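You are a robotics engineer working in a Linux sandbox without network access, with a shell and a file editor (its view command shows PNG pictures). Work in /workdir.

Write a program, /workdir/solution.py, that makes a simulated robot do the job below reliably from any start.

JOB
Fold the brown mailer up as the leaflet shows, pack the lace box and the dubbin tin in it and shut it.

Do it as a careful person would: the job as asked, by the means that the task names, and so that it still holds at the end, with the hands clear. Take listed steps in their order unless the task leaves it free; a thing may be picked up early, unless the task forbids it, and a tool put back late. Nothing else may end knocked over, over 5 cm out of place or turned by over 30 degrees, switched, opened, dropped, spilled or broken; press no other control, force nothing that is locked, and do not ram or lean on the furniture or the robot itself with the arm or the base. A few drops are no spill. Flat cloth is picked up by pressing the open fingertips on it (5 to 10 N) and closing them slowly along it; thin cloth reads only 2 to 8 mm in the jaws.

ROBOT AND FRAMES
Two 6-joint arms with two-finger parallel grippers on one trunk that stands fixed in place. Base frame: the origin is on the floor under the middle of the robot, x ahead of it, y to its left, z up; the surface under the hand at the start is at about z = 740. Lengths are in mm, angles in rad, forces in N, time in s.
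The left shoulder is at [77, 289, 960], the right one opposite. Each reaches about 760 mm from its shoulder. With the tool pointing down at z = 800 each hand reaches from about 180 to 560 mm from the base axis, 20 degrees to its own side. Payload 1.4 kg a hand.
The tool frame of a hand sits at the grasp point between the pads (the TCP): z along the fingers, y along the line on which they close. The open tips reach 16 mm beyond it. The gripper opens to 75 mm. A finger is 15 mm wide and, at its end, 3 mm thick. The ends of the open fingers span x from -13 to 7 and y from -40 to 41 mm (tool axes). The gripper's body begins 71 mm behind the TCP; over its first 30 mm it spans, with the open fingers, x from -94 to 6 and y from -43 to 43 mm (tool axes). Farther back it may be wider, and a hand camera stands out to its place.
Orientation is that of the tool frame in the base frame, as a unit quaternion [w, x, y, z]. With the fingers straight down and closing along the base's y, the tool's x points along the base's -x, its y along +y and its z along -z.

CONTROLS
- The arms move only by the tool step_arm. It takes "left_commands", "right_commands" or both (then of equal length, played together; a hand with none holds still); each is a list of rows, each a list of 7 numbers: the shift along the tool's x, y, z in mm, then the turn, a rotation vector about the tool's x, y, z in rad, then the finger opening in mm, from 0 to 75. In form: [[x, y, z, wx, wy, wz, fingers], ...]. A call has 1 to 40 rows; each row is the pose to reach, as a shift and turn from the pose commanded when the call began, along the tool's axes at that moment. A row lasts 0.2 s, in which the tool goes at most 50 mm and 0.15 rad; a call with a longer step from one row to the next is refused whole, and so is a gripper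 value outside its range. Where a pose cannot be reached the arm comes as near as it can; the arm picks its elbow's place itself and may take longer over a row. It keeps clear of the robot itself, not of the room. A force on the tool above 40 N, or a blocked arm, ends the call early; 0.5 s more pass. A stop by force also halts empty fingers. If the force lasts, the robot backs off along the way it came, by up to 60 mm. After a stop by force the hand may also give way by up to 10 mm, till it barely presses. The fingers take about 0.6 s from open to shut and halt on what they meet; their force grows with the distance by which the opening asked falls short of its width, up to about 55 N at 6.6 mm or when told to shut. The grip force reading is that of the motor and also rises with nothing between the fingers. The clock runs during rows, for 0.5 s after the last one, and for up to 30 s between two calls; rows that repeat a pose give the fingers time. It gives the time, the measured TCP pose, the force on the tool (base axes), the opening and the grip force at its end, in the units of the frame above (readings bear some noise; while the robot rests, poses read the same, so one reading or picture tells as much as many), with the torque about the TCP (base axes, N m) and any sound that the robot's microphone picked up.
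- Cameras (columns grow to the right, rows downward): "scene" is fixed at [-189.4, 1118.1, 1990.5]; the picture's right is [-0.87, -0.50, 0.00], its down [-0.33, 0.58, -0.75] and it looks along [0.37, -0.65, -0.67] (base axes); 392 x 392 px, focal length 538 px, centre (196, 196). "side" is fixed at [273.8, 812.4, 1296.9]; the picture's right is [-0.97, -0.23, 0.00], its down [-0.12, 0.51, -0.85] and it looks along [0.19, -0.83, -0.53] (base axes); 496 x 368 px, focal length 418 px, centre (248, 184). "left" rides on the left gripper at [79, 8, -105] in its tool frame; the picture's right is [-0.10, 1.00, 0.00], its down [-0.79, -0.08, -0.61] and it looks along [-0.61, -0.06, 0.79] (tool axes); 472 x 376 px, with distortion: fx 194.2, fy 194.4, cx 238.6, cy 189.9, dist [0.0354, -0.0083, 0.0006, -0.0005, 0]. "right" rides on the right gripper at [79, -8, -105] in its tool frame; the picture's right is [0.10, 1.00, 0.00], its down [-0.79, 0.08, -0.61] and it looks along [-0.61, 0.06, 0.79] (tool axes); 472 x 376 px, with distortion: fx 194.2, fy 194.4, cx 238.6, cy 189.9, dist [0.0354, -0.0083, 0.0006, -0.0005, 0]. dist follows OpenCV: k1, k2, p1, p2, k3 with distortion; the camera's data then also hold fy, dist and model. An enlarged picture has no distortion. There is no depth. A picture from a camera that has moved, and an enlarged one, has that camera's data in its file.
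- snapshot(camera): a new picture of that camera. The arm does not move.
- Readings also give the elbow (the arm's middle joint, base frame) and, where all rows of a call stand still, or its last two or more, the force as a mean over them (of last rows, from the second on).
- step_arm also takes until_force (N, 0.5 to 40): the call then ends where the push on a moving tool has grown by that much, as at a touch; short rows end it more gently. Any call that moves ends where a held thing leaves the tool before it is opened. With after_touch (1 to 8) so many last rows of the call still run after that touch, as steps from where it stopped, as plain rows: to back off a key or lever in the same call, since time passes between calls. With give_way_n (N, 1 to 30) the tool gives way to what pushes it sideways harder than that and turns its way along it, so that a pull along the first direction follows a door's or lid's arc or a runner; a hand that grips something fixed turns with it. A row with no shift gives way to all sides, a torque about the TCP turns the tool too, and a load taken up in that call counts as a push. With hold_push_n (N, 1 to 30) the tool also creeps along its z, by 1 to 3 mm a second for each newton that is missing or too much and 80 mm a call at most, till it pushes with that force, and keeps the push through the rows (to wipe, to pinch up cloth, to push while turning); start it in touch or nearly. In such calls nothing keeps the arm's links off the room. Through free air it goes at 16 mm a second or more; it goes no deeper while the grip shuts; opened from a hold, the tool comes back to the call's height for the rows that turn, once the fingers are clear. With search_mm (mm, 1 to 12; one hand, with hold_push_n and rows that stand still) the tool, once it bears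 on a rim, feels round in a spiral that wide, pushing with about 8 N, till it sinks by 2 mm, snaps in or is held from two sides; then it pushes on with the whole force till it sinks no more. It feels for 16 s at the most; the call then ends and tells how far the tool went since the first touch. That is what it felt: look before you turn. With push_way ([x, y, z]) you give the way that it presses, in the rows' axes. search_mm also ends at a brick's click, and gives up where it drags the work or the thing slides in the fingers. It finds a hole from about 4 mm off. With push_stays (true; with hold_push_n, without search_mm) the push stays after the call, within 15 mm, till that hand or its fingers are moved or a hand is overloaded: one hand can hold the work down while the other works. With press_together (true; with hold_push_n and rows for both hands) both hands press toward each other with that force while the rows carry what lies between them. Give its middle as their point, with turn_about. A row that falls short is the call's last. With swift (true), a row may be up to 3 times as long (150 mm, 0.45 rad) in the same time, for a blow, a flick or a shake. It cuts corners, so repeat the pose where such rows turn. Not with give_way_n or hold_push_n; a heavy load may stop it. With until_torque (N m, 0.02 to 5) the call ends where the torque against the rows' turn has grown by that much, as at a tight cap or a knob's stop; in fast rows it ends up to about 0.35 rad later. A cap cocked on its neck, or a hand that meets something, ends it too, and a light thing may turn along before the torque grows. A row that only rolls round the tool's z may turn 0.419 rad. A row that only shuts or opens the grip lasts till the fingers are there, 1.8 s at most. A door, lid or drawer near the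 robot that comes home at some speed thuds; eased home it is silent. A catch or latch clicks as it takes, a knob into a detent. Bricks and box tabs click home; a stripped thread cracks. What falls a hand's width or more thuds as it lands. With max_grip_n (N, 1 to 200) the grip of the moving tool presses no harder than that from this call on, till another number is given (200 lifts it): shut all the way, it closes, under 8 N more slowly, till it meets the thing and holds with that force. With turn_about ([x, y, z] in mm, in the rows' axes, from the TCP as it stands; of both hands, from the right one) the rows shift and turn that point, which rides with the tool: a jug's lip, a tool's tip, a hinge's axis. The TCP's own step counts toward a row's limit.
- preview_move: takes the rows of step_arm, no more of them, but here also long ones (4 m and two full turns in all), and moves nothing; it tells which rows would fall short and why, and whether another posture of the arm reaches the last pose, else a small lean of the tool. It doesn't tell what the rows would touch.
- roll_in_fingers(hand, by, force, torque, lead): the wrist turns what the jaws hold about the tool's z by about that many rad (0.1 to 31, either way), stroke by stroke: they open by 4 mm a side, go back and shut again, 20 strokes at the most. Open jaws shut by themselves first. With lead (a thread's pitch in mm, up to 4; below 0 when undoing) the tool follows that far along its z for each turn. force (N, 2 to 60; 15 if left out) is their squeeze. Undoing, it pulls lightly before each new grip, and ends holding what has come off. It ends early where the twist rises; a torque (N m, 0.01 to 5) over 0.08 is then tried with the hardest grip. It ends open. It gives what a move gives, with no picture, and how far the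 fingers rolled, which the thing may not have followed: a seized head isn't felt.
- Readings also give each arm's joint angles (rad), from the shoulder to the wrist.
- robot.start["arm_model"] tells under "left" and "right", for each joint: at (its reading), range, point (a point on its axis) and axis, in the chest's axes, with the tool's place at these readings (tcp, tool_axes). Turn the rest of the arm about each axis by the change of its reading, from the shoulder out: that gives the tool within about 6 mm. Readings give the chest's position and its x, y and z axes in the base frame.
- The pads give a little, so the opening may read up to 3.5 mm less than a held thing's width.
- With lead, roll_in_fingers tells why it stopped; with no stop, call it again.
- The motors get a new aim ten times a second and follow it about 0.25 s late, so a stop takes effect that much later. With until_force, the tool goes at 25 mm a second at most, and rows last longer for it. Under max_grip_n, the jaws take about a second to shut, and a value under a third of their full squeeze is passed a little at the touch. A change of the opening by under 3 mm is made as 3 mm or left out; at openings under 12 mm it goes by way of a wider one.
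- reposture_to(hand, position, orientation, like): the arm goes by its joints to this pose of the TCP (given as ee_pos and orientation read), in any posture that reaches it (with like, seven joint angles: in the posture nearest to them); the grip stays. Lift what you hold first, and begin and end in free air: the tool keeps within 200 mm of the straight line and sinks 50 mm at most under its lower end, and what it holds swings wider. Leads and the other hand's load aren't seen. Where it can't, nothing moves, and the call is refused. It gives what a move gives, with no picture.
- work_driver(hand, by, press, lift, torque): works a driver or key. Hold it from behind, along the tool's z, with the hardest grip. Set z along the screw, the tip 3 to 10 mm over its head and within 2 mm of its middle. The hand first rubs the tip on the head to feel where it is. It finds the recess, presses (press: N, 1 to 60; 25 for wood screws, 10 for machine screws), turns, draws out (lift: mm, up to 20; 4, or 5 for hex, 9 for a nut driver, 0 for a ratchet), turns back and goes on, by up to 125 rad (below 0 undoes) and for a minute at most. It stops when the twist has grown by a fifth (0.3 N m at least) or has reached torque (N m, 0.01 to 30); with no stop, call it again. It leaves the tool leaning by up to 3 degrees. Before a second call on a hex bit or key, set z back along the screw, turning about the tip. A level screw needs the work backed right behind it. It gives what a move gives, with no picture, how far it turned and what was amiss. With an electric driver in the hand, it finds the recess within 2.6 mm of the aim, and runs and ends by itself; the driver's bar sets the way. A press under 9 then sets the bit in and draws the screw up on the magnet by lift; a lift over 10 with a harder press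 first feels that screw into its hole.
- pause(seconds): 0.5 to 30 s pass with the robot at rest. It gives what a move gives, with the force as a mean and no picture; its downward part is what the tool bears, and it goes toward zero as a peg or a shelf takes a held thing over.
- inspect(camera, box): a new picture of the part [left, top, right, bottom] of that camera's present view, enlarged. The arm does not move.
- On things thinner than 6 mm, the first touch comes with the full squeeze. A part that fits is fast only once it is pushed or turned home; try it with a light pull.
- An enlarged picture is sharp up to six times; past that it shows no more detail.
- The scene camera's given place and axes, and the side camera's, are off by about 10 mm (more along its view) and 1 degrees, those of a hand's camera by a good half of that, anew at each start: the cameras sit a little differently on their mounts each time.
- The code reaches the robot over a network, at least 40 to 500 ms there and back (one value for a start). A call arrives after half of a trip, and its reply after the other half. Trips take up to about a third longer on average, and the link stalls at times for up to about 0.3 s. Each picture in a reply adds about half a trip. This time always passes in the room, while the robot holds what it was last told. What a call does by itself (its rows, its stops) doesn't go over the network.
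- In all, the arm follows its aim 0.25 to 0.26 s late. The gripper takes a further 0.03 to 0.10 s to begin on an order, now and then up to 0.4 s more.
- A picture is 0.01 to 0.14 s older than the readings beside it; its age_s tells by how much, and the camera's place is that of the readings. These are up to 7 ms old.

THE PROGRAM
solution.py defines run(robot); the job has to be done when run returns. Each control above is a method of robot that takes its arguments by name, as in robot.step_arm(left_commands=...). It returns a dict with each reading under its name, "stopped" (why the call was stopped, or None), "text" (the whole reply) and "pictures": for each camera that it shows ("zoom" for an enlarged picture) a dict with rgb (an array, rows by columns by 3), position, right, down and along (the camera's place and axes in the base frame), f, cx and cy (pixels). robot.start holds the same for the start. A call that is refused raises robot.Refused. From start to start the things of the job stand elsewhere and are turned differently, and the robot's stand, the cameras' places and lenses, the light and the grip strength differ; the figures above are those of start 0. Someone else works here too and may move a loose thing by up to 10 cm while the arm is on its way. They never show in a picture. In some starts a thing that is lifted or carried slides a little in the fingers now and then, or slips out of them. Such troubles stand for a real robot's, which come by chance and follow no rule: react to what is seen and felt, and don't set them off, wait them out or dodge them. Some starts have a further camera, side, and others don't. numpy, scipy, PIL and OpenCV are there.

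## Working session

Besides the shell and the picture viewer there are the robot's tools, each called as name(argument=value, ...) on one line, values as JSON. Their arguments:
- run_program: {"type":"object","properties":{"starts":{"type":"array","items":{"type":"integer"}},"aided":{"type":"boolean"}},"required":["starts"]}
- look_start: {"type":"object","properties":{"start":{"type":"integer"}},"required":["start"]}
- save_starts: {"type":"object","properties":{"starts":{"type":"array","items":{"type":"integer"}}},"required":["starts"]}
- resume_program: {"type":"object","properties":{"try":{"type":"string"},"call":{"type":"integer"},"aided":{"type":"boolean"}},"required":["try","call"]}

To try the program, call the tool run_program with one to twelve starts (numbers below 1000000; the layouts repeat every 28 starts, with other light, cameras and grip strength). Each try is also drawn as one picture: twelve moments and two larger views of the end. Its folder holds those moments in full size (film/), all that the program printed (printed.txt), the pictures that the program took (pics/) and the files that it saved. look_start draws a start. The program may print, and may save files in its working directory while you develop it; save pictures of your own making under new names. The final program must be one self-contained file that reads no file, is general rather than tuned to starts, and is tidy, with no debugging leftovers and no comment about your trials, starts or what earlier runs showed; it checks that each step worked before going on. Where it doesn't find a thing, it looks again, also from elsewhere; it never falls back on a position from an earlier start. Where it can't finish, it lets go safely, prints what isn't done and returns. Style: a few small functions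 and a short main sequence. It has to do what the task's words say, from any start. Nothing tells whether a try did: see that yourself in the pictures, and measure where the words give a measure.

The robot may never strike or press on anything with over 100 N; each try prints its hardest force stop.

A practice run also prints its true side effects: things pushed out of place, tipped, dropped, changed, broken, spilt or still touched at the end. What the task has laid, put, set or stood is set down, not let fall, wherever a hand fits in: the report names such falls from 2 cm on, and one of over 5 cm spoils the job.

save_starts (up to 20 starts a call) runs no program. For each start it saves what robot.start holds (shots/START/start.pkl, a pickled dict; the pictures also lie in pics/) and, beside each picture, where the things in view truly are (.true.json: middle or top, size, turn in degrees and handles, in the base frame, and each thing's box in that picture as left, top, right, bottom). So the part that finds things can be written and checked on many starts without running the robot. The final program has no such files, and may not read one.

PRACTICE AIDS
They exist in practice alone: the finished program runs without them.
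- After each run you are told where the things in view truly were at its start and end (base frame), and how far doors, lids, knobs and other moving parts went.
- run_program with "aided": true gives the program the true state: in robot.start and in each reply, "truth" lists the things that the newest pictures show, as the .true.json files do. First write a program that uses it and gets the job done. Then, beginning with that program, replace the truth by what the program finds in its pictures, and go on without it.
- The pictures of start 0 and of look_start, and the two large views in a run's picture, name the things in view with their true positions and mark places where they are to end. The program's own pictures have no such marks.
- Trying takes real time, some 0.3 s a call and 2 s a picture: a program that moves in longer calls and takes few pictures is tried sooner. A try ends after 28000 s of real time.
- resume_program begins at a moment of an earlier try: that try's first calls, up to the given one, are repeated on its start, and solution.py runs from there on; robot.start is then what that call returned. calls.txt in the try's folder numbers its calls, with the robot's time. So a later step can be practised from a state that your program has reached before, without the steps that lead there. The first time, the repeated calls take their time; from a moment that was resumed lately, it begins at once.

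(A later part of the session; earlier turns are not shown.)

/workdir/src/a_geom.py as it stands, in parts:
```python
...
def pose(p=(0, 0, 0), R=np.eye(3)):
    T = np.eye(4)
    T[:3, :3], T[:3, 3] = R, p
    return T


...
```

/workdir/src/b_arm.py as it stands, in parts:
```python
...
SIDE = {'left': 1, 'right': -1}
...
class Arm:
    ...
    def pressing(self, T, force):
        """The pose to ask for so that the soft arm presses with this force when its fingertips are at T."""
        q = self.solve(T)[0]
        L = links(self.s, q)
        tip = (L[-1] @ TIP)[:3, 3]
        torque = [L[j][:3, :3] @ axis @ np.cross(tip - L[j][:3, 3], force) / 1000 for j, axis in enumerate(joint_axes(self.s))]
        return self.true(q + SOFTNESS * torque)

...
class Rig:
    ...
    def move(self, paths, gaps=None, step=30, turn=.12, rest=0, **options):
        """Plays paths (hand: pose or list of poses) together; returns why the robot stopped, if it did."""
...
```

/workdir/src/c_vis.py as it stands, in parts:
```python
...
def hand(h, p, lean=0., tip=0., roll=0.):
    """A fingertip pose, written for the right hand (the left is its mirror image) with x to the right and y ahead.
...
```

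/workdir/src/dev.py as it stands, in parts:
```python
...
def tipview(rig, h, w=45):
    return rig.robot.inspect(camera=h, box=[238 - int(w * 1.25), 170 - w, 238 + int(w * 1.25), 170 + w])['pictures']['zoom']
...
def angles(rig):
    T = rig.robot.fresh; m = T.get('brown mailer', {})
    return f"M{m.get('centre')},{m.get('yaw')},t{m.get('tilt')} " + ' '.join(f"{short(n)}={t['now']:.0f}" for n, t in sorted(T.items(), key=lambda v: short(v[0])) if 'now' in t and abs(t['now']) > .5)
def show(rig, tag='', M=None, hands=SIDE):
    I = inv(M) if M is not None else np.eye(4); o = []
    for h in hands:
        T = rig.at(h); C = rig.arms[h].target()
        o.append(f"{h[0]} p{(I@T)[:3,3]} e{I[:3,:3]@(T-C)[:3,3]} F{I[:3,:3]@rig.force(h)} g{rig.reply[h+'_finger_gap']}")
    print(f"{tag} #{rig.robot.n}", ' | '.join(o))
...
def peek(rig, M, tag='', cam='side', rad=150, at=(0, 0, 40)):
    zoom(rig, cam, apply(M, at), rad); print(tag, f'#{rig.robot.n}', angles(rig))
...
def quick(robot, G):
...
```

```bash
cd /workdir && cat b.sh && wc -l src/* && cat src/a_geom.py src/b_arm.py
```

```text
#!/bin/bash
cd /workdir; cat src/[a-w]_*.py src/dev.py $(for a in "$@"; do echo src/$a.py; done) > solution.py; python3 -m py_compile solution.py
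   66 src/a_geom.py
  173 src/b_arm.py
  154 src/c_vis.py
   84 src/dev.py
   25 src/x1.py
   19 src/x2.py
  521 total
import cv2
import numpy as np
from scipy.ndimage import map_coordinates
from scipy.optimize import least_squares
from scipy.spatial.transform import Rotation

inv, norm = np.linalg.inv, np.linalg.norm


class Failed(Exception):
    """A step that could not be completed."""


# ---------------------------------------------------------------- poses

def pose(p=(0, 0, 0), R=np.eye(3)):
    T = np.eye(4)
    T[:3, :3], T[:3, 3] = R, p
    return T


def rot(v):
    return cv2.Rodrigues(np.array(v, float))[0]


def rotvec(R):
    return Rotation.from_matrix(R).as_rotvec()


def rx(deg):
    return rot([np.radians(deg), 0, 0])


def ry(deg):
    return rot([0, np.radians(deg), 0])


def rz(deg):
    return rot([0, 0, np.radians(deg)])


def apply(T, P):
    return np.asarray(P, float) @ T[:3, :3].T + T[:3, 3]


def twist(x):
    """A small displacement: three shifts in mm and three turns in degrees."""
    return pose(x[:3], rot(np.radians(x[3:6])))


def untwist(T):
    return np.r_[T[:3, 3], np.degrees(rotvec(T[:3, :3]))]


def between(A, B, t):
    return pose(A[:3, 3] + t * (B[:3, 3] - A[:3, 3]), A[:3, :3] @ rot(t * rotvec(A[:3, :3].T @ B[:3, :3])))


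def heading(T):
    return np.degrees(np.arctan2(T[1, 0], T[0, 0]))


def wrap(deg):
    return (deg + 180) % 360 - 180


# ---------------------------------------------------------------- arms

SIDE = {'left': 1, 'right': -1}
OTHER = {'left': 'right', 'right': 'left'}
Q_LOW = np.array([-2.58, -1.535, .035, -1.535, .035, -2.059])
Q_HIGH = np.array([3.02, 2.059, 3.054, 1.535, 3.106, 2.059])
MASSES = [(1, (0, 0, 132), 1.47), (2, (-54, 0, 121), .98), (3, (-54, 0, 58), .47), (4, (0, 0, 5), .4), (5, (0, 0, 60), .75)]
SOFTNESS = np.array([.0038, .004, .0035, .056, .05, .05])
DOWN = np.diag([-1., 1, -1])
TIP = pose((0, 0, 16))


def joint_axes(s):
    return np.array([(0, 0, -s), (0, 1, 0), (0, 1, 0), (0, 1, 0), (-s, 0, 0), (0, 0, -s)], float)


def links(s, q):
    """The frames of the six links and of the TCP; s is 1 for the left arm and -1 for the right."""
    places = [(60, 300 * s, 960), (20, 0, 0), (0, 0, 264), (-60, 0, 245), (0, 0, 74), (0, 0, 0)]
    T, out = np.eye(4), []
    for p, axis, angle in zip(places, joint_axes(s), q - [0, 0, 0, 0, np.pi / 2, 0]):
        T = T @ pose(p, rot(axis * angle))
        out.append(T)
    return out + [T @ pose((44, 0, 166.6))]


def solve_joints(s, T):
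    """The joint angles for a TCP pose, and their margin in rad (negative where it is out of reach)."""
    R = T[:3, :3]
    w = T[:3, 3] - R @ [44, 0, 166.6] - [60, 300 * s, 960]
    azimuth = np.arctan2(w[1], w[0])
    Z = rot([0, 0, -azimuth])
    w, z = Z @ w, Z @ R[:, 2]
    pitch, yaw = np.arctan2(z[0], z[2]) % (2 * np.pi), np.arcsin(np.clip(z[1], -1, 1))
    r, u, fore = w[0] - 74 * np.sin(pitch) - 20, w[2] - 74 * np.cos(pitch), np.hypot(60, 245)
    c = (r * r + u * u - 264 ** 2 - fore ** 2) / (2 * 264 * fore)
    bend = np.arccos(np.clip(c, -1, 1))
    shoulder = np.arctan2(r, u) - np.arctan2(fore * np.sin(bend), 264 + fore * np.cos(bend))
    elbow = bend + np.arctan2(60, 245)
    M = (rot([0, pitch, 0]) @ rot([-yaw, 0, 0])).T @ Z @ R
    q = np.array([-s * azimuth, shoulder, elbow, pitch - shoulder - elbow, np.pi / 2 + s * yaw, -s * np.arctan2(M[1, 0], M[0, 0])])
    return q, min((q - Q_LOW).min(), (Q_HIGH - q).min(), bend - .3 if c < 1 else .7 - c)


def gravity_torque(s, q):
    L = links(s, q)
    weights = np.array([[*apply(L[k], p), 1] for k, p, _ in MASSES]) * np.array([[m] for *_, m in MASSES])
    beyond = np.cumsum(weights[::-1], 0)[::-1]
    torque = np.zeros(6)
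    for j in range(1, 5):
        x, y, _ = beyond[j - 1, :3] - beyond[j - 1, 3] * L[j][:3, 3]
        torque[j] = L[j][:3, :3] @ joint_axes(s)[j] @ [-y, x, 0] * 9.81e-3
    return torque


class Arm:
    """One arm with its errors: joint zeros (6), camera mount (6), foot (3) and sag (2)."""
    SPREAD = np.array([2.] * 6 + [4, 6, 7, 1.5, 1.5, 2.] + [3, 6, 1.5] + [.02, .2])

    def __init__(self, name, start):
        self.name, self.s, self.errors = name, SIDE[name], np.zeros(17)
        self.given_mount = inv(self.read(start)) @ camera_pose(start['pictures'][name])
        self.command, self.gap = self.read(start), start[name + '_finger_gap']

    def read(self, reply):
        w, x, y, z = reply[self.name + '_orientation']
        return pose(reply[self.name + '_ee_pos'], Rotation.from_quat([x, y, z, w]).as_matrix())

    def joints(self, reply):
        return np.delete(np.array(reply[self.name + '_joint angles'], float), 2)

    def bend(self, q, e):
        give = np.repeat([.05 + e[15], .5 + e[16]], 3)
        return np.radians(e[:6] + give * gravity_torque(self.s, q))

    def true(self, q, e=None):
        """Where the fingertips really are at these joint readings."""
        e = self.errors if e is None else e
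        return pose(e[12:15]) @ links(self.s, q + self.bend(q, e))[-1] @ TIP

    def mount(self, e=None):
        """The camera in the fingertip frame."""
        return inv(TIP) @ self.given_mount @ twist((self.errors if e is None else e)[6:12])

    def solve(self, T):
        """The joint readings that put the fingertips at T, and their margin."""
        q, margin = solve_joints(self.s, pose(-self.errors[12:15]) @ T @ inv(TIP))
        q = q - self.bend(q, self.errors)
        return q, min(margin, (q - Q_LOW).min(), (Q_HIGH - q).min())

    def aim(self, T):
        q, margin = self.solve(T)
        if margin < 0:
            raise Failed(f'the {self.name} hand cannot reach {np.round(T[:3, 3])} {np.round(q, 2)}')
        return links(self.s, q)[-1]

    def pressing(self, T, force):
        """The pose to ask for so that the soft arm presses with this force when its fingertips are at T."""
        q = self.solve(T)[0]
        L = links(self.s, q)
        tip = (L[-1] @ TIP)[:3, 3]
        torque = [L[j][:3, :3] @ axis @ np.cross(tip - L[j][:3, 3], force) / 1000 for j, axis in enumerate(joint_axes(self.s))]
        return self.true(q + SOFTNESS * torque)

    def target(self):
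        return self.true(solve_joints(self.s, self.command)[0])

    def swing(self, A, B):
        """A path from A to B that is straight in the joints."""
        a, b = self.solve(A)[0], self.solve(B)[0]
        return [self.true(a + (b - a) * t) for t in np.linspace(0, 1, int(abs(a - b).max() / .1) + 2)[1:-1]] + [B]


def spaced(A, path, step, turn):
    out = []
    for B in path:
        n = int(max(norm(B[:3, 3] - A[:3, 3]) / step, norm(rotvec(A[:3, :3].T @ B[:3, :3])) / turn) - 1e-6) + 1
        out += [between(A, B, (k + 1) / n) for k in range(n)]
        A = B
    return out


class Rig:
    """Both arms, moved by the true poses of their fingertips."""

    def __init__(self, robot):
        self.robot, self.reply = robot, robot.start
        self.arms = {h: Arm(h, robot.start) for h in SIDE}

    def at(self, h):
        return self.arms[h].true(self.arms[h].joints(self.reply))

    def force(self, h):
        return np.array(self.reply[h + '_contact_force'])

    def move(self, paths, gaps=None, step=30, turn=.12, rest=0, **options):
        """Plays paths (hand: pose or list of poses) together; returns why the robot stopped, if it did."""
        rows = {}
        for h in {**paths, **(gaps or {})}:
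            arm, path = self.arms[h], paths.get(h)
            arm.gap = (gaps or {}).get(h, arm.gap)
            path = [] if path is None else spaced(arm.target(), path if isinstance(path, list) else [path], step, turn)
            rows[h] = [arm.aim(T) for T in path] or [arm.command]
        n = max(map(len, rows.values())) + rest
        for k in range(0, n, 40):
            if self.play({h: (r + r[-1:] * n)[k:min(n, k + 40)] for h, r in rows.items()}, options):
                return self.reply['stopped']

    def play(self, rows, options):
        commands = {}
        for h, path in rows.items():
            steps = [inv(self.arms[h].command) @ T for T in path]
            commands[h + '_commands'] = [np.r_[T[:3, 3], rotvec(T[:3, :3]), self.arms[h].gap].tolist() for T in steps]
        self.reply = self.robot.step_arm(**commands, **options)
        for h, path in rows.items():
            self.arms[h].command = self.arms[h].read(self.reply) if self.reply['stopped'] else path[-1]
        return self.reply['stopped']

    def look(self, camera):
        """A new picture; that of a hand's camera carries the arm's joint readings."""
        picture = self.robot.snapshot(camera=camera)['pictures'][camera]
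        if camera in SIDE:
            picture.update(hand=camera, joints=self.arms[camera].joints(self.reply))
        return picture

    def eye(self, picture, e=None):
        """Where the camera of this picture really was."""
        if 'hand' not in picture:
            return camera_pose(picture)
        arm = self.arms[picture['hand']]
        return arm.true(picture['joints'], e) @ arm.mount(e)
```

```bash
cd /workdir && cat src/c_vis.py src/dev.py src/x2.py last.py
```

```text
# ---------------------------------------------------------------- the flat blank and the cameras

TABLE, CARD = 740., 3.
HALF = np.array([
    (0, -111), (7, -113.5), (10.5, -121.7), (95, -121.7), (95, -120), (125, -118), (150, -103.5), (150, -66), (146, -62),
    (98, -62), (98, -60.3), (161.5, -60.3), (161.5, -56.8), (229, -53.8), (229, -43), (232, -42), (232, -22), (229, -21),
    (229, 21), (232, 22), (232, 42), (229, 43), (229, 53.8), (161.5, 56.8), (161.5, 60.3), (98, 60.3), (98, 62), (146, 62),
    (150, 66), (150, 103.5), (125, 118), (95, 120), (88, 123), (101, 128.5), (113, 137.5), (128, 153.5), (141, 173),
    (141, 212), (88, 229), (87.5, 236.4), (82, 236.4), (82, 275), (80, 283), (76, 289), (70, 292.5), (63, 293.5), (0, 293.5)])
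OUTLINE = np.vstack([HALF, (HALF * [-1, 1])[-2:0:-1]])


def camera_pose(c):
    return pose(c['position'], Rotation.from_matrix(np.c_[c['right'], c['down'], c['along']]).as_matrix())


def pixels(c, P):
    """Projects points given in the camera's frame."""
    z = np.maximum(P[..., 2], 1.)
    x, y = P[..., 0] / z, P[..., 1] / z
    if 'dist' in c:
        k, r = c['dist'], np.minimum(x * x + y * y, 3.)
        g = 1 + k[0] * r + k[1] * r * r
        x, y = x * g + 2 * k[2] * x * y + k[3] * (r + 2 * x * x), y * g + k[2] * (r + 2 * y * y) + 2 * k[3] * x * y
    return np.stack([c['f'] * x + c['cx'] - .5, c.get('fy', c['f']) * y + c['cy'] - .5], -1)


def sample(image, u):
    return map_coordinates(image, [u[..., 1], u[..., 0]], order=1, cval=np.nan)


def shades(c):
    """How brown (above 0) or teal (below 0) each pixel is, and its red level."""
    if 'shades' not in c:
        rgb = cv2.GaussianBlur(c['rgb'].astype(np.float32), (0, 0), .6)
        c['shades'] = (rgb[..., 0] - rgb[..., 1]) / (rgb.sum(2) + 20), rgb[..., 0]
    return c['shades']


def rim(polygon, step=4.):
    """Points along the longer edges of a polygon, with their outward normals."""
    P, N = [], []
    for a, b in zip(polygon, np.roll(polygon, -1, 0)):
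        length = norm(b - a)
        if length >= 8:
            n = int(length / step)
            P += [[*(a + (b - a) * (k + .5) / n), 0] for k in range(n)]
            N += [[(b - a)[1] / length, (a - b)[0] / length, 0]] * n
    return np.array(P), np.array(N)


def across(c, X, P, along, out, reach):
    """Short pixel lines across a model's edge: their middles, directions, offsets and points."""
    u = pixels(c, apply(X, P))
    t = pixels(c, apply(X, P + along)) - u
    n = np.c_[t[:, 1], -t[:, 0]] / (norm(t, axis=1)[:, None] + 1e-9)
    n *= np.sign(((pixels(c, apply(X, P + out)) - u) * n).sum(1))[:, None]
    s = np.arange(-reach - 4, reach + 4.1, .5)
    return u, n, s[8:-8], u[:, None] + n[:, None] * s[None, :, None]


def peak(d, s):
    """The offset and height of the top of each row of d."""
    d = np.nan_to_num(d)
    i, k = np.arange(len(d)), np.clip(d.argmax(1), 1, d.shape[1] - 2)
    a, b, c = d[i, k - 1], d[i, k], d[i, k + 1]
    return s[k] + .25 * np.clip((a - c) / np.minimum(a - 2 * b + c, -1e-6), -1, 1), b


def card_edges(c, X, P, N, reach):
    """Where the picture turns from card to table across these edge points."""
    u, n, s, lines = across(c, X, P, np.cross([0, 0, 1], N), N, reach)
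    hue, red = (sample(m, lines) for m in shades(c))
    drop = np.where((hue[:, 2:-14] > .02) & (hue[:, 16:] < -.05), 1 - red[:, 9:-7] / red[:, 7:-9], 0)
    offset, height = peak(drop, s)
    ok = (height > .08) & (apply(X, P)[:, 2] > 20)
    return P[ok], (u + n * offset[:, None])[ok], n[ok]


def edge_misses(c, X, edges):
    P, found, n = edges
    return ((pixels(c, apply(X, P)) - found) * n).sum(1)


def fit_outline(c, X, reaches=(26, 20, 14, 10, 6, 4, 3, 2)):
    """Refines X, the flat blank in the camera's frame; also gives the weight matrix of its error."""
    P, N = rim(OUTLINE)
    P, N = (v[(abs(abs(P[:, 1]) - 61) > 2) | (abs(P[:, 0]) > 150)] for v in (P, N))
    for reach in reaches:
        edges = card_edges(c, X, P, N, reach)
        if len(edges[0]) < 70:
            return None
        hold = np.repeat([reach * .1 if reach > 5 else .02, .05], 3)
        fit = least_squares(lambda x: np.r_[edge_misses(c, twist(x) @ X, edges), x * hold], np.zeros(6), loss='cauchy', f_scale=reach / 5)
        X = twist(fit.x) @ X
    if np.median(abs(fit.fun[:-6])) > .5:
        return None
    spread = inv(fit.jac.T @ fit.jac) * 1.5 ** 2 + np.diag([.6, .6, .6, .15, .15, .15]) ** 2
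    return X, np.linalg.cholesky(inv(spread)).T


def finger_edges(arm, pictures):
    """The outline of the open fingers in the hand's pictures, which ties the camera to the fingertips."""
    c = pictures[0]
    green = cv2.GaussianBlur(np.mean([p['rgb'][..., 1] for p in pictures], 0), (0, 0), .6)
    z = np.r_[np.arange(-24., -3, 2), np.arange(-62., -31, 2)]
    side = np.c_[0 * z + 6, 37.5 + np.interp(z, [-68, -27, 0], [24.4, 7.4, 3.1]), z]
    slope = np.c_[0 * z, np.where(z > -27, -.16, -.41), 0 * z + 1]
    P = np.vstack([side, [(6, 39.2, .3)] * 6])
    along = np.vstack([slope, [(0, 1, 0)] * 6])
    out = np.array([(0, 1, 0)] * len(z) + [(0, 0, 1)] * 6)
    P, along, out = (np.vstack([v, v * [1, -1, 1]]) for v in (P, along, out))
    X = inv(arm.mount())
    for reach in (24, 16, 10, 5, 3):
        u, n, s, lines = across(c, X, P, along, out, reach)
        g = sample(green, lines)
        offset, height = peak((g[:, 10:-6] - g[:, 6:-10]) / g[:, 6:-10], s)
        ok = (height > .1) & ((out[:, 2] == 0) | (reach < 12))
        edges = P[ok], (u + n * offset[:, None])[ok], n[ok]
        fit = least_squares(lambda x: np.r_[edge_misses(c, twist(x) @ X, edges), x * np.repeat([.1, .5], 3)], np.zeros(6), loss='cauchy', f_scale=reach / 5)
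        X = twist(fit.x) @ X
    return edges


def on_table(x):
    """The mailer's frame from its place and heading: x to its right, y to its back, z up from the top of its floor."""
    return pose((x[0], x[1], TABLE + CARD), rz(x[2]))


def calibrate(rig, views, M):
    """Fits both arms' errors and the blank's place to views (picture, blank in the camera, weight)."""
    own = {h: [v[0] for v in views if v[0]['hand'] == h] for h in SIDE}
    fingers = {h: finger_edges(rig.arms[h], own[h]) for h in SIDE}

    def misses(x):
        e = {'left': x[3:20], 'right': x[20:]}
        out = [W @ untwist(inv(rig.eye(c, e[c['hand']])) @ on_table(x) @ inv(X)) for c, X, W in views]
        for h, arm in rig.arms.items():
            out += [e[h] / Arm.SPREAD, edge_misses(own[h][0], inv(arm.mount(e[h])), fingers[h])]
        return np.concatenate(out)

    fit = least_squares(misses, np.r_[M[:2, 3], heading(M), np.zeros(34)], loss='soft_l1', f_scale=1.5, ftol=1e-4)
    rig.arms['left'].errors, rig.arms['right'].errors = fit.x[3:20], fit.x[20:]
    return on_table(fit.x), np.sqrt((fit.fun[:6 * len(views)].reshape(-1, 6) ** 2).mean(1))


def hand(h, p, lean=0., tip=0., roll=0.):
    """A fingertip pose, written for the right hand (the left is its mirror image) with x to the right and y ahead.
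    At rest the fingers point down and the camera faces the robot. roll swings the camera to the hand's own side,
    then lean points the fingers at the middle and tip points them away from the robot."""
    s = -SIDE[h]
    return pose((s * p[0], p[1], p[2]), rx(tip) @ ry(s * lean) @ rz(s * roll + 90) @ DOWN)


import pickle, os, time
np.set_printoptions(precision=1, suppress=True, linewidth=200)
LOG = []
class Spy:
    def __init__(s, robot): s.robot = robot; s.start = robot.start; s.Refused = robot.Refused; s.truth = {}; s.n = 0
    def __getattr__(s, name):
        def f(**kw):
            r = getattr(s.robot, name)(**kw); s.n += 1
            if r.get('truth'): s.fresh = {t['name'].replace('brown mailer ', ''): t for t in r['truth']}; s.truth.update(s.fresh)
            if r.get('stopped') and 'until_force' not in kw: print('STOP', s.n, r['stopped'])
            for l in r['text'].split('\n'):
                if any(k in l for k in ('sound', 'short', 'heard')): print('  #', s.n, l[:230])
            LOG.append(dict(n=s.n, name=name, r={k: v for k, v in r.items() if k != 'text'}))
            return r
        return f
_play = Rig.play
def play(self, rows, options):
    r = _play(self, rows, options); LOG[-1]['cmd'] = {h: a.command.copy() for h, a in self.arms.items()}; return r
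Rig.play = play
def tipview(rig, h, w=45):
    return rig.robot.inspect(camera=h, box=[238 - int(w * 1.25), 170 - w, 238 + int(w * 1.25), 170 + w])['pictures']['zoom']
def short(n): return ''.join(w[0] for w in n.split())
def angles(rig):
    T = rig.robot.fresh; m = T.get('brown mailer', {})
    return f"M{m.get('centre')},{m.get('yaw')},t{m.get('tilt')} " + ' '.join(f"{short(n)}={t['now']:.0f}" for n, t in sorted(T.items(), key=lambda v: short(v[0])) if 'now' in t and abs(t['now']) > .5)
def show(rig, tag='', M=None, hands=SIDE):
    I = inv(M) if M is not None else np.eye(4); o = []
    for h in hands:
        T = rig.at(h); C = rig.arms[h].target()
        o.append(f"{h[0]} p{(I@T)[:3,3]} e{I[:3,:3]@(T-C)[:3,3]} F{I[:3,:3]@rig.force(h)} g{rig.reply[h+'_finger_gap']}")
    print(f"{tag} #{rig.robot.n}", ' | '.join(o))
def zoom(rig, cam, P, rad):
    c = rig.robot.start['pictures'][cam] if cam in rig.robot.start['pictures'] else FIXED[cam]
    u = pixels(c, apply(inv(camera_pose(c)), P)); w = rad * c['f'] / norm(P - c['position']); H, W = c['rgb'].shape[:2]
    box = [int(np.clip(v, 0, m)) for v, m in zip([u[0] - w * W / H, u[1] - w, u[0] + w * W / H, u[1] + w], (W, H, W, H))]
    return rig.robot.inspect(camera=cam, box=box)['pictures']['zoom']
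def peek(rig, M, tag='', cam='side', rad=150, at=(0, 0, 40)):
    zoom(rig, cam, apply(M, at), rad); print(tag, f'#{rig.robot.n}', angles(rig))
def true_M(robot):
    m = [t for t in robot.start['truth'] if t['name'] == 'brown mailer'][0]
    return on_table([*m['centre'][:2], m['yaw']])
def save(rig, **kw):
    pickle.dump(dict(log=LOG, arms={h: dict(vars(a)) for h, a in rig.arms.items()}, **kw), open('log.pkl', 'wb'))
import signal, hashlib, traceback
def _dog(*a): raise RuntimeError('watchdog')
def key(robot): return hashlib.md5(repr([robot.start['left_ee_pos'], robot.start['right_ee_pos'], robot.start['pictures']['scene']['position']]).encode()).hexdigest()[:8]
FIXED = {}
def run(robot):
    try: signal.signal(signal.SIGVTALRM, _dog); signal.setitimer(signal.ITIMER_VIRTUAL, 900)
    except Exception as e: print('no watchdog', e)
    G = {}
    try: main(Spy(robot), G)
    except Exception: print(traceback.format_exc()[-700:])
    if 'rig' in G: save(G['rig'], M=G.get('M'))
def checkpoint(rig, name, **kw):
    pickle.dump(dict(arms=rig.arms, fixed={c: rig.robot.start['pictures'].get(c, FIXED.get(c)) for c in ('scene', 'side')}, **kw), open(f'/workdir/cache/{name}.pkl', 'wb')) if False else None
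    pickle.dump(dict(arms={h: vars(a) for h, a in rig.arms.items()}, reply={k: v for k, v in rig.reply.items()}, fixed={c: rig.robot.start['pictures'].get(c, FIXED.get(c)) for c in ('scene', 'side')}, **kw), open(f'ck_{name}.pkl', 'wb'))
    print('CK', name, rig.robot.n)
def restore(robot, path):
    d = pickle.load(open(path, 'rb')); rig = Rig.__new__(Rig); rig.robot = robot; rig.reply = d['reply']; rig.arms = {}
    for h in SIDE: rig.arms[h] = Arm.__new__(Arm); vars(rig.arms[h]).update(d['arms'][h])
    FIXED.update(d['fixed']); return rig, d
VIEWS = [((110, -40, 130), 0, 0, 0), ((60, 10, 90), 35, 0, 0), ((30, -30, 90), 45, 0, 70), ((60, -20, 110), 10, 25, 100), ((40, -60, 100), 0, 35, 40),
         ((90, 0, 80), 20, -15, 20), ((110, 20, 90), 20, 0, -50), ((20, 0, 70), 25, -5, 40)]
def quick(robot, G):
    rig = G['rig'] = Rig(robot); f = f'/workdir/cache/{key(robot)}.pkl'
    if os.path.exists(f):
        M, e = pickle.load(open(f, 'rb'))
        for h in SIDE: rig.arms[h].errors = e[h]
    else:
        M = true_M(robot); F = on_table([*M[:2, 3], -90]); views = []
        for h in SIDE:
            o = OTHER[h]; rig.move({o: rig.arms[o].swing(rig.at(o), pose([300, SIDE[o] * 400, 930], DOWN))})
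            for v in VIEWS:
                T = F @ hand(h, *v)
                if rig.arms[h].solve(T)[1] < .08: continue
                rig.move({h: rig.arms[h].swing(rig.arms[h].target(), T)}, rest=2, step=40)
                c = rig.look(h); r = fit_outline(c, inv(rig.eye(c)) @ M)
                if r: views.append((c, *r))
        M, res = calibrate(rig, views, M); print(M[:3, 3], heading(M), res)
        pickle.dump((M, {h: a.errors for h, a in rig.arms.items()}), open(f, 'wb'))
    G['M'] = M
    rig.move({h: rig.arms[h].swing(rig.arms[h].target(), M @ hand(h, (150, -30, 130), 15)) for h in SIDE}, {h: 0 for h in SIDE})
    return rig, M
def main(robot, G):
    rig, M = quick(robot, G); h, o = 'left', 'right'
    def H(h, p, a, F=(0, 0, 0), c=(0, 0, 0)): return rig.arms[h].pressing(M @ hand(h, p, *a) @ pose(-np.array(c)), M[:3, :3] @ (np.array(F) * [-SIDE[h], 1, 1]))
    rig.move({o: [H(o, (0, -20, 20), (25,)), H(o, (0, -20, 0.5), (25,), (0, 0, -1))]}, rest=1); rig.move({o: H(o, (0, -20, .5), (25,), (0, 0, -20))}, step=3, rest=1)
    def lift(x0, L, y, a, F, c, gap=0, sp=1):
        print('---', x0, L, a, F, c); z0 = -3
        rig.move({h: H(h, (x0 + L + 8, y, 40), a, c=c)}, {h: gap})
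        rig.move({h: H(h, (x0 + L + 6, y, z0), a, (0, 0, -3), c)}, rest=2)
        rig.move({h: [H(h, (x0 + L, y, z0), a, (-4, 0, -4), c), H(h, (x0 + L, y, z0), a, (-F, 0, -3), c)]}, step=3, rest=1); show(rig, 'push', M, [h]); tipview(rig, h)
        for u in (2, 5, 10, 20):
            b = np.arcsin(u / L)
            rig.move({h: H(h, (x0 + L * np.cos(b), y, z0 + u), a, (-F * np.cos(b), 0, 0 - F * np.sin(b)), c)}, step=sp); tipview(rig, h); show(rig, f'{u} {angles(rig)[28:]}', M, [h])
            if abs(rig.force(h)[:2]).max() < 2.5: break
        rig.move({h: H(h, (x0 + L + 25, y, 5), a, c=c)}); rig.move({h: H(h, (x0 + L + 25, y, 40), a, c=c)})
    lift(98.3, 130.7, 0, (10,), 10, (0, -2, 0))
    lift(98.3, 130.7, 0, (0,), 12, (0, -2, 0))
    lift(95, 55, -85, (10,), 14, (0, -2, 0))
    lift(95, 55, -85, (0, 0, -90), 10, (6, 0, 0))
    lift(95, 55, 80, (10,), 10, (0, 37.5, 0), 75)
import glob,pickle,cv2,numpy as np
def last(k=-1): return sorted(glob.glob('/workdir/runs/*'))[k]
def log(d=None): return pickle.load(open((d or last())+'/log.pkl','rb'))
def grid(ims,nc,out='/workdir/v/a.png',sc=1):
    ims=[cv2.resize(i,None,fx=sc,fy=sc,interpolation=cv2.INTER_CUBIC if sc>1 else cv2.INTER_AREA) for i in ims]
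    H=max(i.shape[0] for i in ims); W=max(i.shape[1] for i in ims); nr=(len(ims)+nc-1)//nc
    o=np.zeros((nr*H,nc*W,3),np.uint8)
    for k,im in enumerate(ims): o[k//nc*H:k//nc*H+im.shape[0],k%nc*W:k%nc*W+im.shape[1]]=im
    cv2.imwrite(out,o)
if __name__=='__main__':
    import sys
    d=last() if len(sys.argv)<5 else glob.glob(f'/workdir/runs/{sys.argv[4]}*')[0]
    fs=[f for f in sorted(glob.glob(d+'/pics/*.png')) if '/000_' not in f and any(k in f.split('/')[-1] for k in sys.argv[1].split(','))]
    ims=[]
    for f in fs:
        im=cv2.imread(f); im=np.clip(im.astype(float)*1.35,0,255).astype(np.uint8); cv2.putText(im,f.split('/')[-1][:-4],(3,16),0,.55,(0,255,255),1); ims.append(im)
    grid(ims,int(sys.argv[2]),sc=float(sys.argv[3])); print(d,len(ims))
```

```bash
cd /workdir && ls v runs start0/pics | head -100 && cat start0/pics/000_side.json | head -c 1500; cat shots/0/pics/000_side.true.json | head -c 6000
```

```text
runs:
003_start2
004_start0
005_start0
006_start13
006_start2
006_start41
007_start0
008_start0
009_start0
010_start0

start0/pics:
000_left.json
000_left.png
000_right.json
000_right.png
000_scene.json
000_scene.png
000_side.json
000_side.png

v:
a.png
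b.png
m.png
{"position": [273.8, 812.4, 1296.9], "right": [-0.9734, -0.2291, 0.0], "down": [-0.1205, 0.512, -0.8505], "along": [0.1948, -0.8279, -0.526], "f": 418.4, "cx": 248.0, "cy": 184.0, "age_s": 0.064}{"time_s": 0.0, "things": [{"name": "brown mailer", "centre": [411.0, -49.0, 741.0], "size": [196.0, 118.0, 3.0], "yaw": -98.0, "tilt": 0, "foot_top_z": [740.0, 743.0], "box": [241, 164, 313, 214]}, {"name": "lace box", "centre": [647.0, -268.0, 748.0], "size": [95.0, 40.0, 17.0], "yaw": -96.0, "tilt": 0, "foot_top_z": [740.0, 757.0], "box": [201, 127, 226, 147]}, {"name": "brown mailer inside", "top": [415.0, -50.0, 743.0], "size": [152.0, 91.0], "yaw": -98.0}, {"name": "dubbin tin", "centre": [428.0, 370.0, 749.0], "size": [52.0, 52.0, 18.0], "yaw": 167.0, "tilt": 0, "foot_top_z": [740.0, 758.0], "box": [207, 300, 239, 332]}, {"name": "brown mailer left front ear", "centre": [340.0, 84.0, 741.0], "handles": [[347.0, 104.0, 741.0]], "moves": "turns", "axis": [0.99, -0.14, 0.0], "pivot": [334.0, 58.0, 741.0], "now": -0.0, "shut_open": [90.0, 0.0], "box": [285, 213, 317, 233]}, {"name": "brown mailer left wall top", "centre": [435.0, 114.0, 741.0], "moves": "turns", "axis": [0.99, -0.14, 0.0], "pivot": [434.0, 111.0, 741.0], "now": 0.0, "shut_open": [90.0, 0.0], "box": [230, 218, 279, 232]}, {"name": "brown mailer left outer wall", "centre": [430.0, 80.0, 741.0], "moves": "turns", "axis": [0.99, -0.14, 0.0], "pivot": [425.0, 48.0, 741.0], "now": -0.0, "shut_open": [90.0, 0.0], "box": [229, 203, 290, 231]}, {"name": "brown mailer left inner wall", "centre": [440.0, 148.0, 741.0], "handles": [[443.0, 171.0, 741.0]], "moves": "turns", "axis": [0.99, -0.14, 0.0], "pivot": [435.0, 117.0, 741.0], "now": 0.0, "shut_open": [90.0, 0.0], "box": [219, 220, 279, 250]}, {"name": "brown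 mailer front wall", "centre": [322.0, -36.0, 741.0], "moves": "turns", "axis": [0.14, 0.99, 0.0], "pivot": [352.0, -41.0, 741.0], "now": 0.0, "shut_open": [90.0, 0.0], "box": [291, 173, 336, 220]}, {"name": "brown mailer left back ear", "centre": [517.0, 58.0, 741.0], "handles": [[516.0, 79.0, 741.0]], "moves": "turns", "axis": [0.99, -0.14, 0.0], "pivot": [515.0, 32.0, 741.0], "now": 0.0, "shut_open": [90.0, 0.0], "box": [213, 197, 240, 215]}, {"name": "brown mailer back wall", "centre": [501.0, -62.0, 741.0], "moves": "turns", "axis": [-0.14, -0.99, 0.0], "pivot": [469.0, -58.0, 741.0], "now": -0.0, "shut_open": [90.0, 0.0], "box": [217, 160, 269, 202]}, {"name": "brown mailer right front ear", "centre": [305.0, -156.0, 741.0], "handles": [[306.0, -177.0, 741.0]], "moves": "turns", "axis": [-0.99, 0.14, 0.0], "pivot": [307.0, -130.0, 741.0], "now": -0.0, "shut_open": [90.0, 0.0], "box": [313, 163, 337, 177]}, {"name": "brown mailer right inner wall", "centre": [382.0, -246.0, 741.0], "handles": [[379.0, -269.0, 741.0]], "moves": "turns", "axis": [-0.99, 0.14, 0.0], "pivot": [387.0, -215.0, 741.0], "now": 0.0, "shut_open": [90.0, 0.0], "box": [279, 144, 322, 158]}, {"name": "brown mailer left lid wing", "centre": [605.0, 34.0, 741.0], "handles": [[620.0, 55.0, 741.0]], "moves": "turns", "axis": [0.99, -0.14, 0.0], "pivot": [599.0, 11.0, 741.0], "now": 0.0, "shut_open": [90.0, 0.0], "box": [175, 186, 217, 203]}, {"name": "brown mailer right outer wall", "centre": [392.0, -178.0, 741.0], "moves": "turns", "axis": [-0.99, 0.14, 0.0], "pivot": [397.0, -146.0, 741.0], "now": -0.0, "shut_open": [90.0, 0.0], "box": [270, 153, 318, 172]}, {"name": "brown mailer right wall top", "centre": [387.0, -212.0, 741.0], "moves": "turns", "axis": [-0.99, 0.14, 0.0], "pivot": [388.0, -209.0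, 741.0], "now": 0.0, "shut_open": [90.0, 0.0], "box": [278, 153, 309, 159]}]}
```

View /workdir/start0/pics/000_side.png

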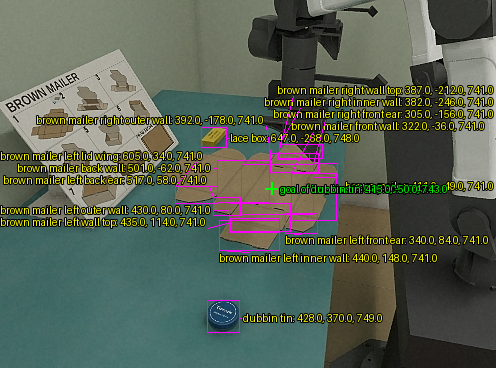

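```bash
cd /workdir && cat > src/x3.py <<'EOF'
def main(robot, G):
    rig, M = quick(robot, G); h, o = 'left', 'right'
    def H(h, p, a, F=(0, 0, 0), c=(0, 0, 0)): return rig.arms[h].pressing(M @ hand(h, p, *a) @ pose(-np.array(c)), M[:3, :3] @ (np.array(F) * [-SIDE[h], 1, 1]))
    rig.move({o: [H(o, (40, -20, 20), (25,)), H(o, (40, -20, 0.5), (25,), (0, 0, -1))]}, rest=1); rig.move({o: H(o, (40, -20, .5), (25,), (0, 0, -20))}, step=3, rest=1)
    def rep(tag): tipview(rig, h, 90); show(rig, f'{tag} {angles(rig)[28:]}', M, [h])
    x0, L, y, a, F, c, z0 = 95, 55, -85, (10,), 14, (0, -2, 0), -3
    def arc(d, r, F=0, a=a): b = np.radians(d); return H(h, (x0 + r * np.cos(b), y, z0 + r * np.sin(b)), a, (-F * np.cos(b), 0, 0 - F * np.sin(b)), c)
    rig.move({h: H(h, (x0 + L + 8, y, 40), a, c=c)})
    rig.move({h: H(h, (x0 + L + 6, y, z0), a, (0, 0, -3), c)}, rest=2)
    rig.move({h: [H(h, (x0 + L, y, z0), a, (-4, 0, -4), c), H(h, (x0 + L, y, z0), a, (-F, 0, -3), c)]}, step=3, rest=1); rep('push')
    rig.move({h: [arc(d, L, F) for d in (2, 5, 10, 15)]}, step=1); rep(15)
    rig.move({h: [arc(d, L, F) for d in (20, 25, 30)]}, step=2); rep(30)
    rig.move({h: [arc(d, L, F * .6) for d in (35, 40, 45)]}, step=2); rep(45)
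    rig.move({h: [arc(d, 45) for d in (45,)]}, step=2); rep('in')
    for top in (60, 90, 120, 150, 170):
        rig.move({h: [arc(d, 42) for d in np.arange(45, top + 1, 5)]}, step=10, rest=1); rep(f'top{top}')
        rig.move({h: [arc(d, 42) for d in np.arange(top, 9, -5)]}, step=10); rep('back')
    robot.pause(seconds=10); rep('wait')
    peek(rig, M)
EOF
./b.sh x3
```

```text
(no output)
```

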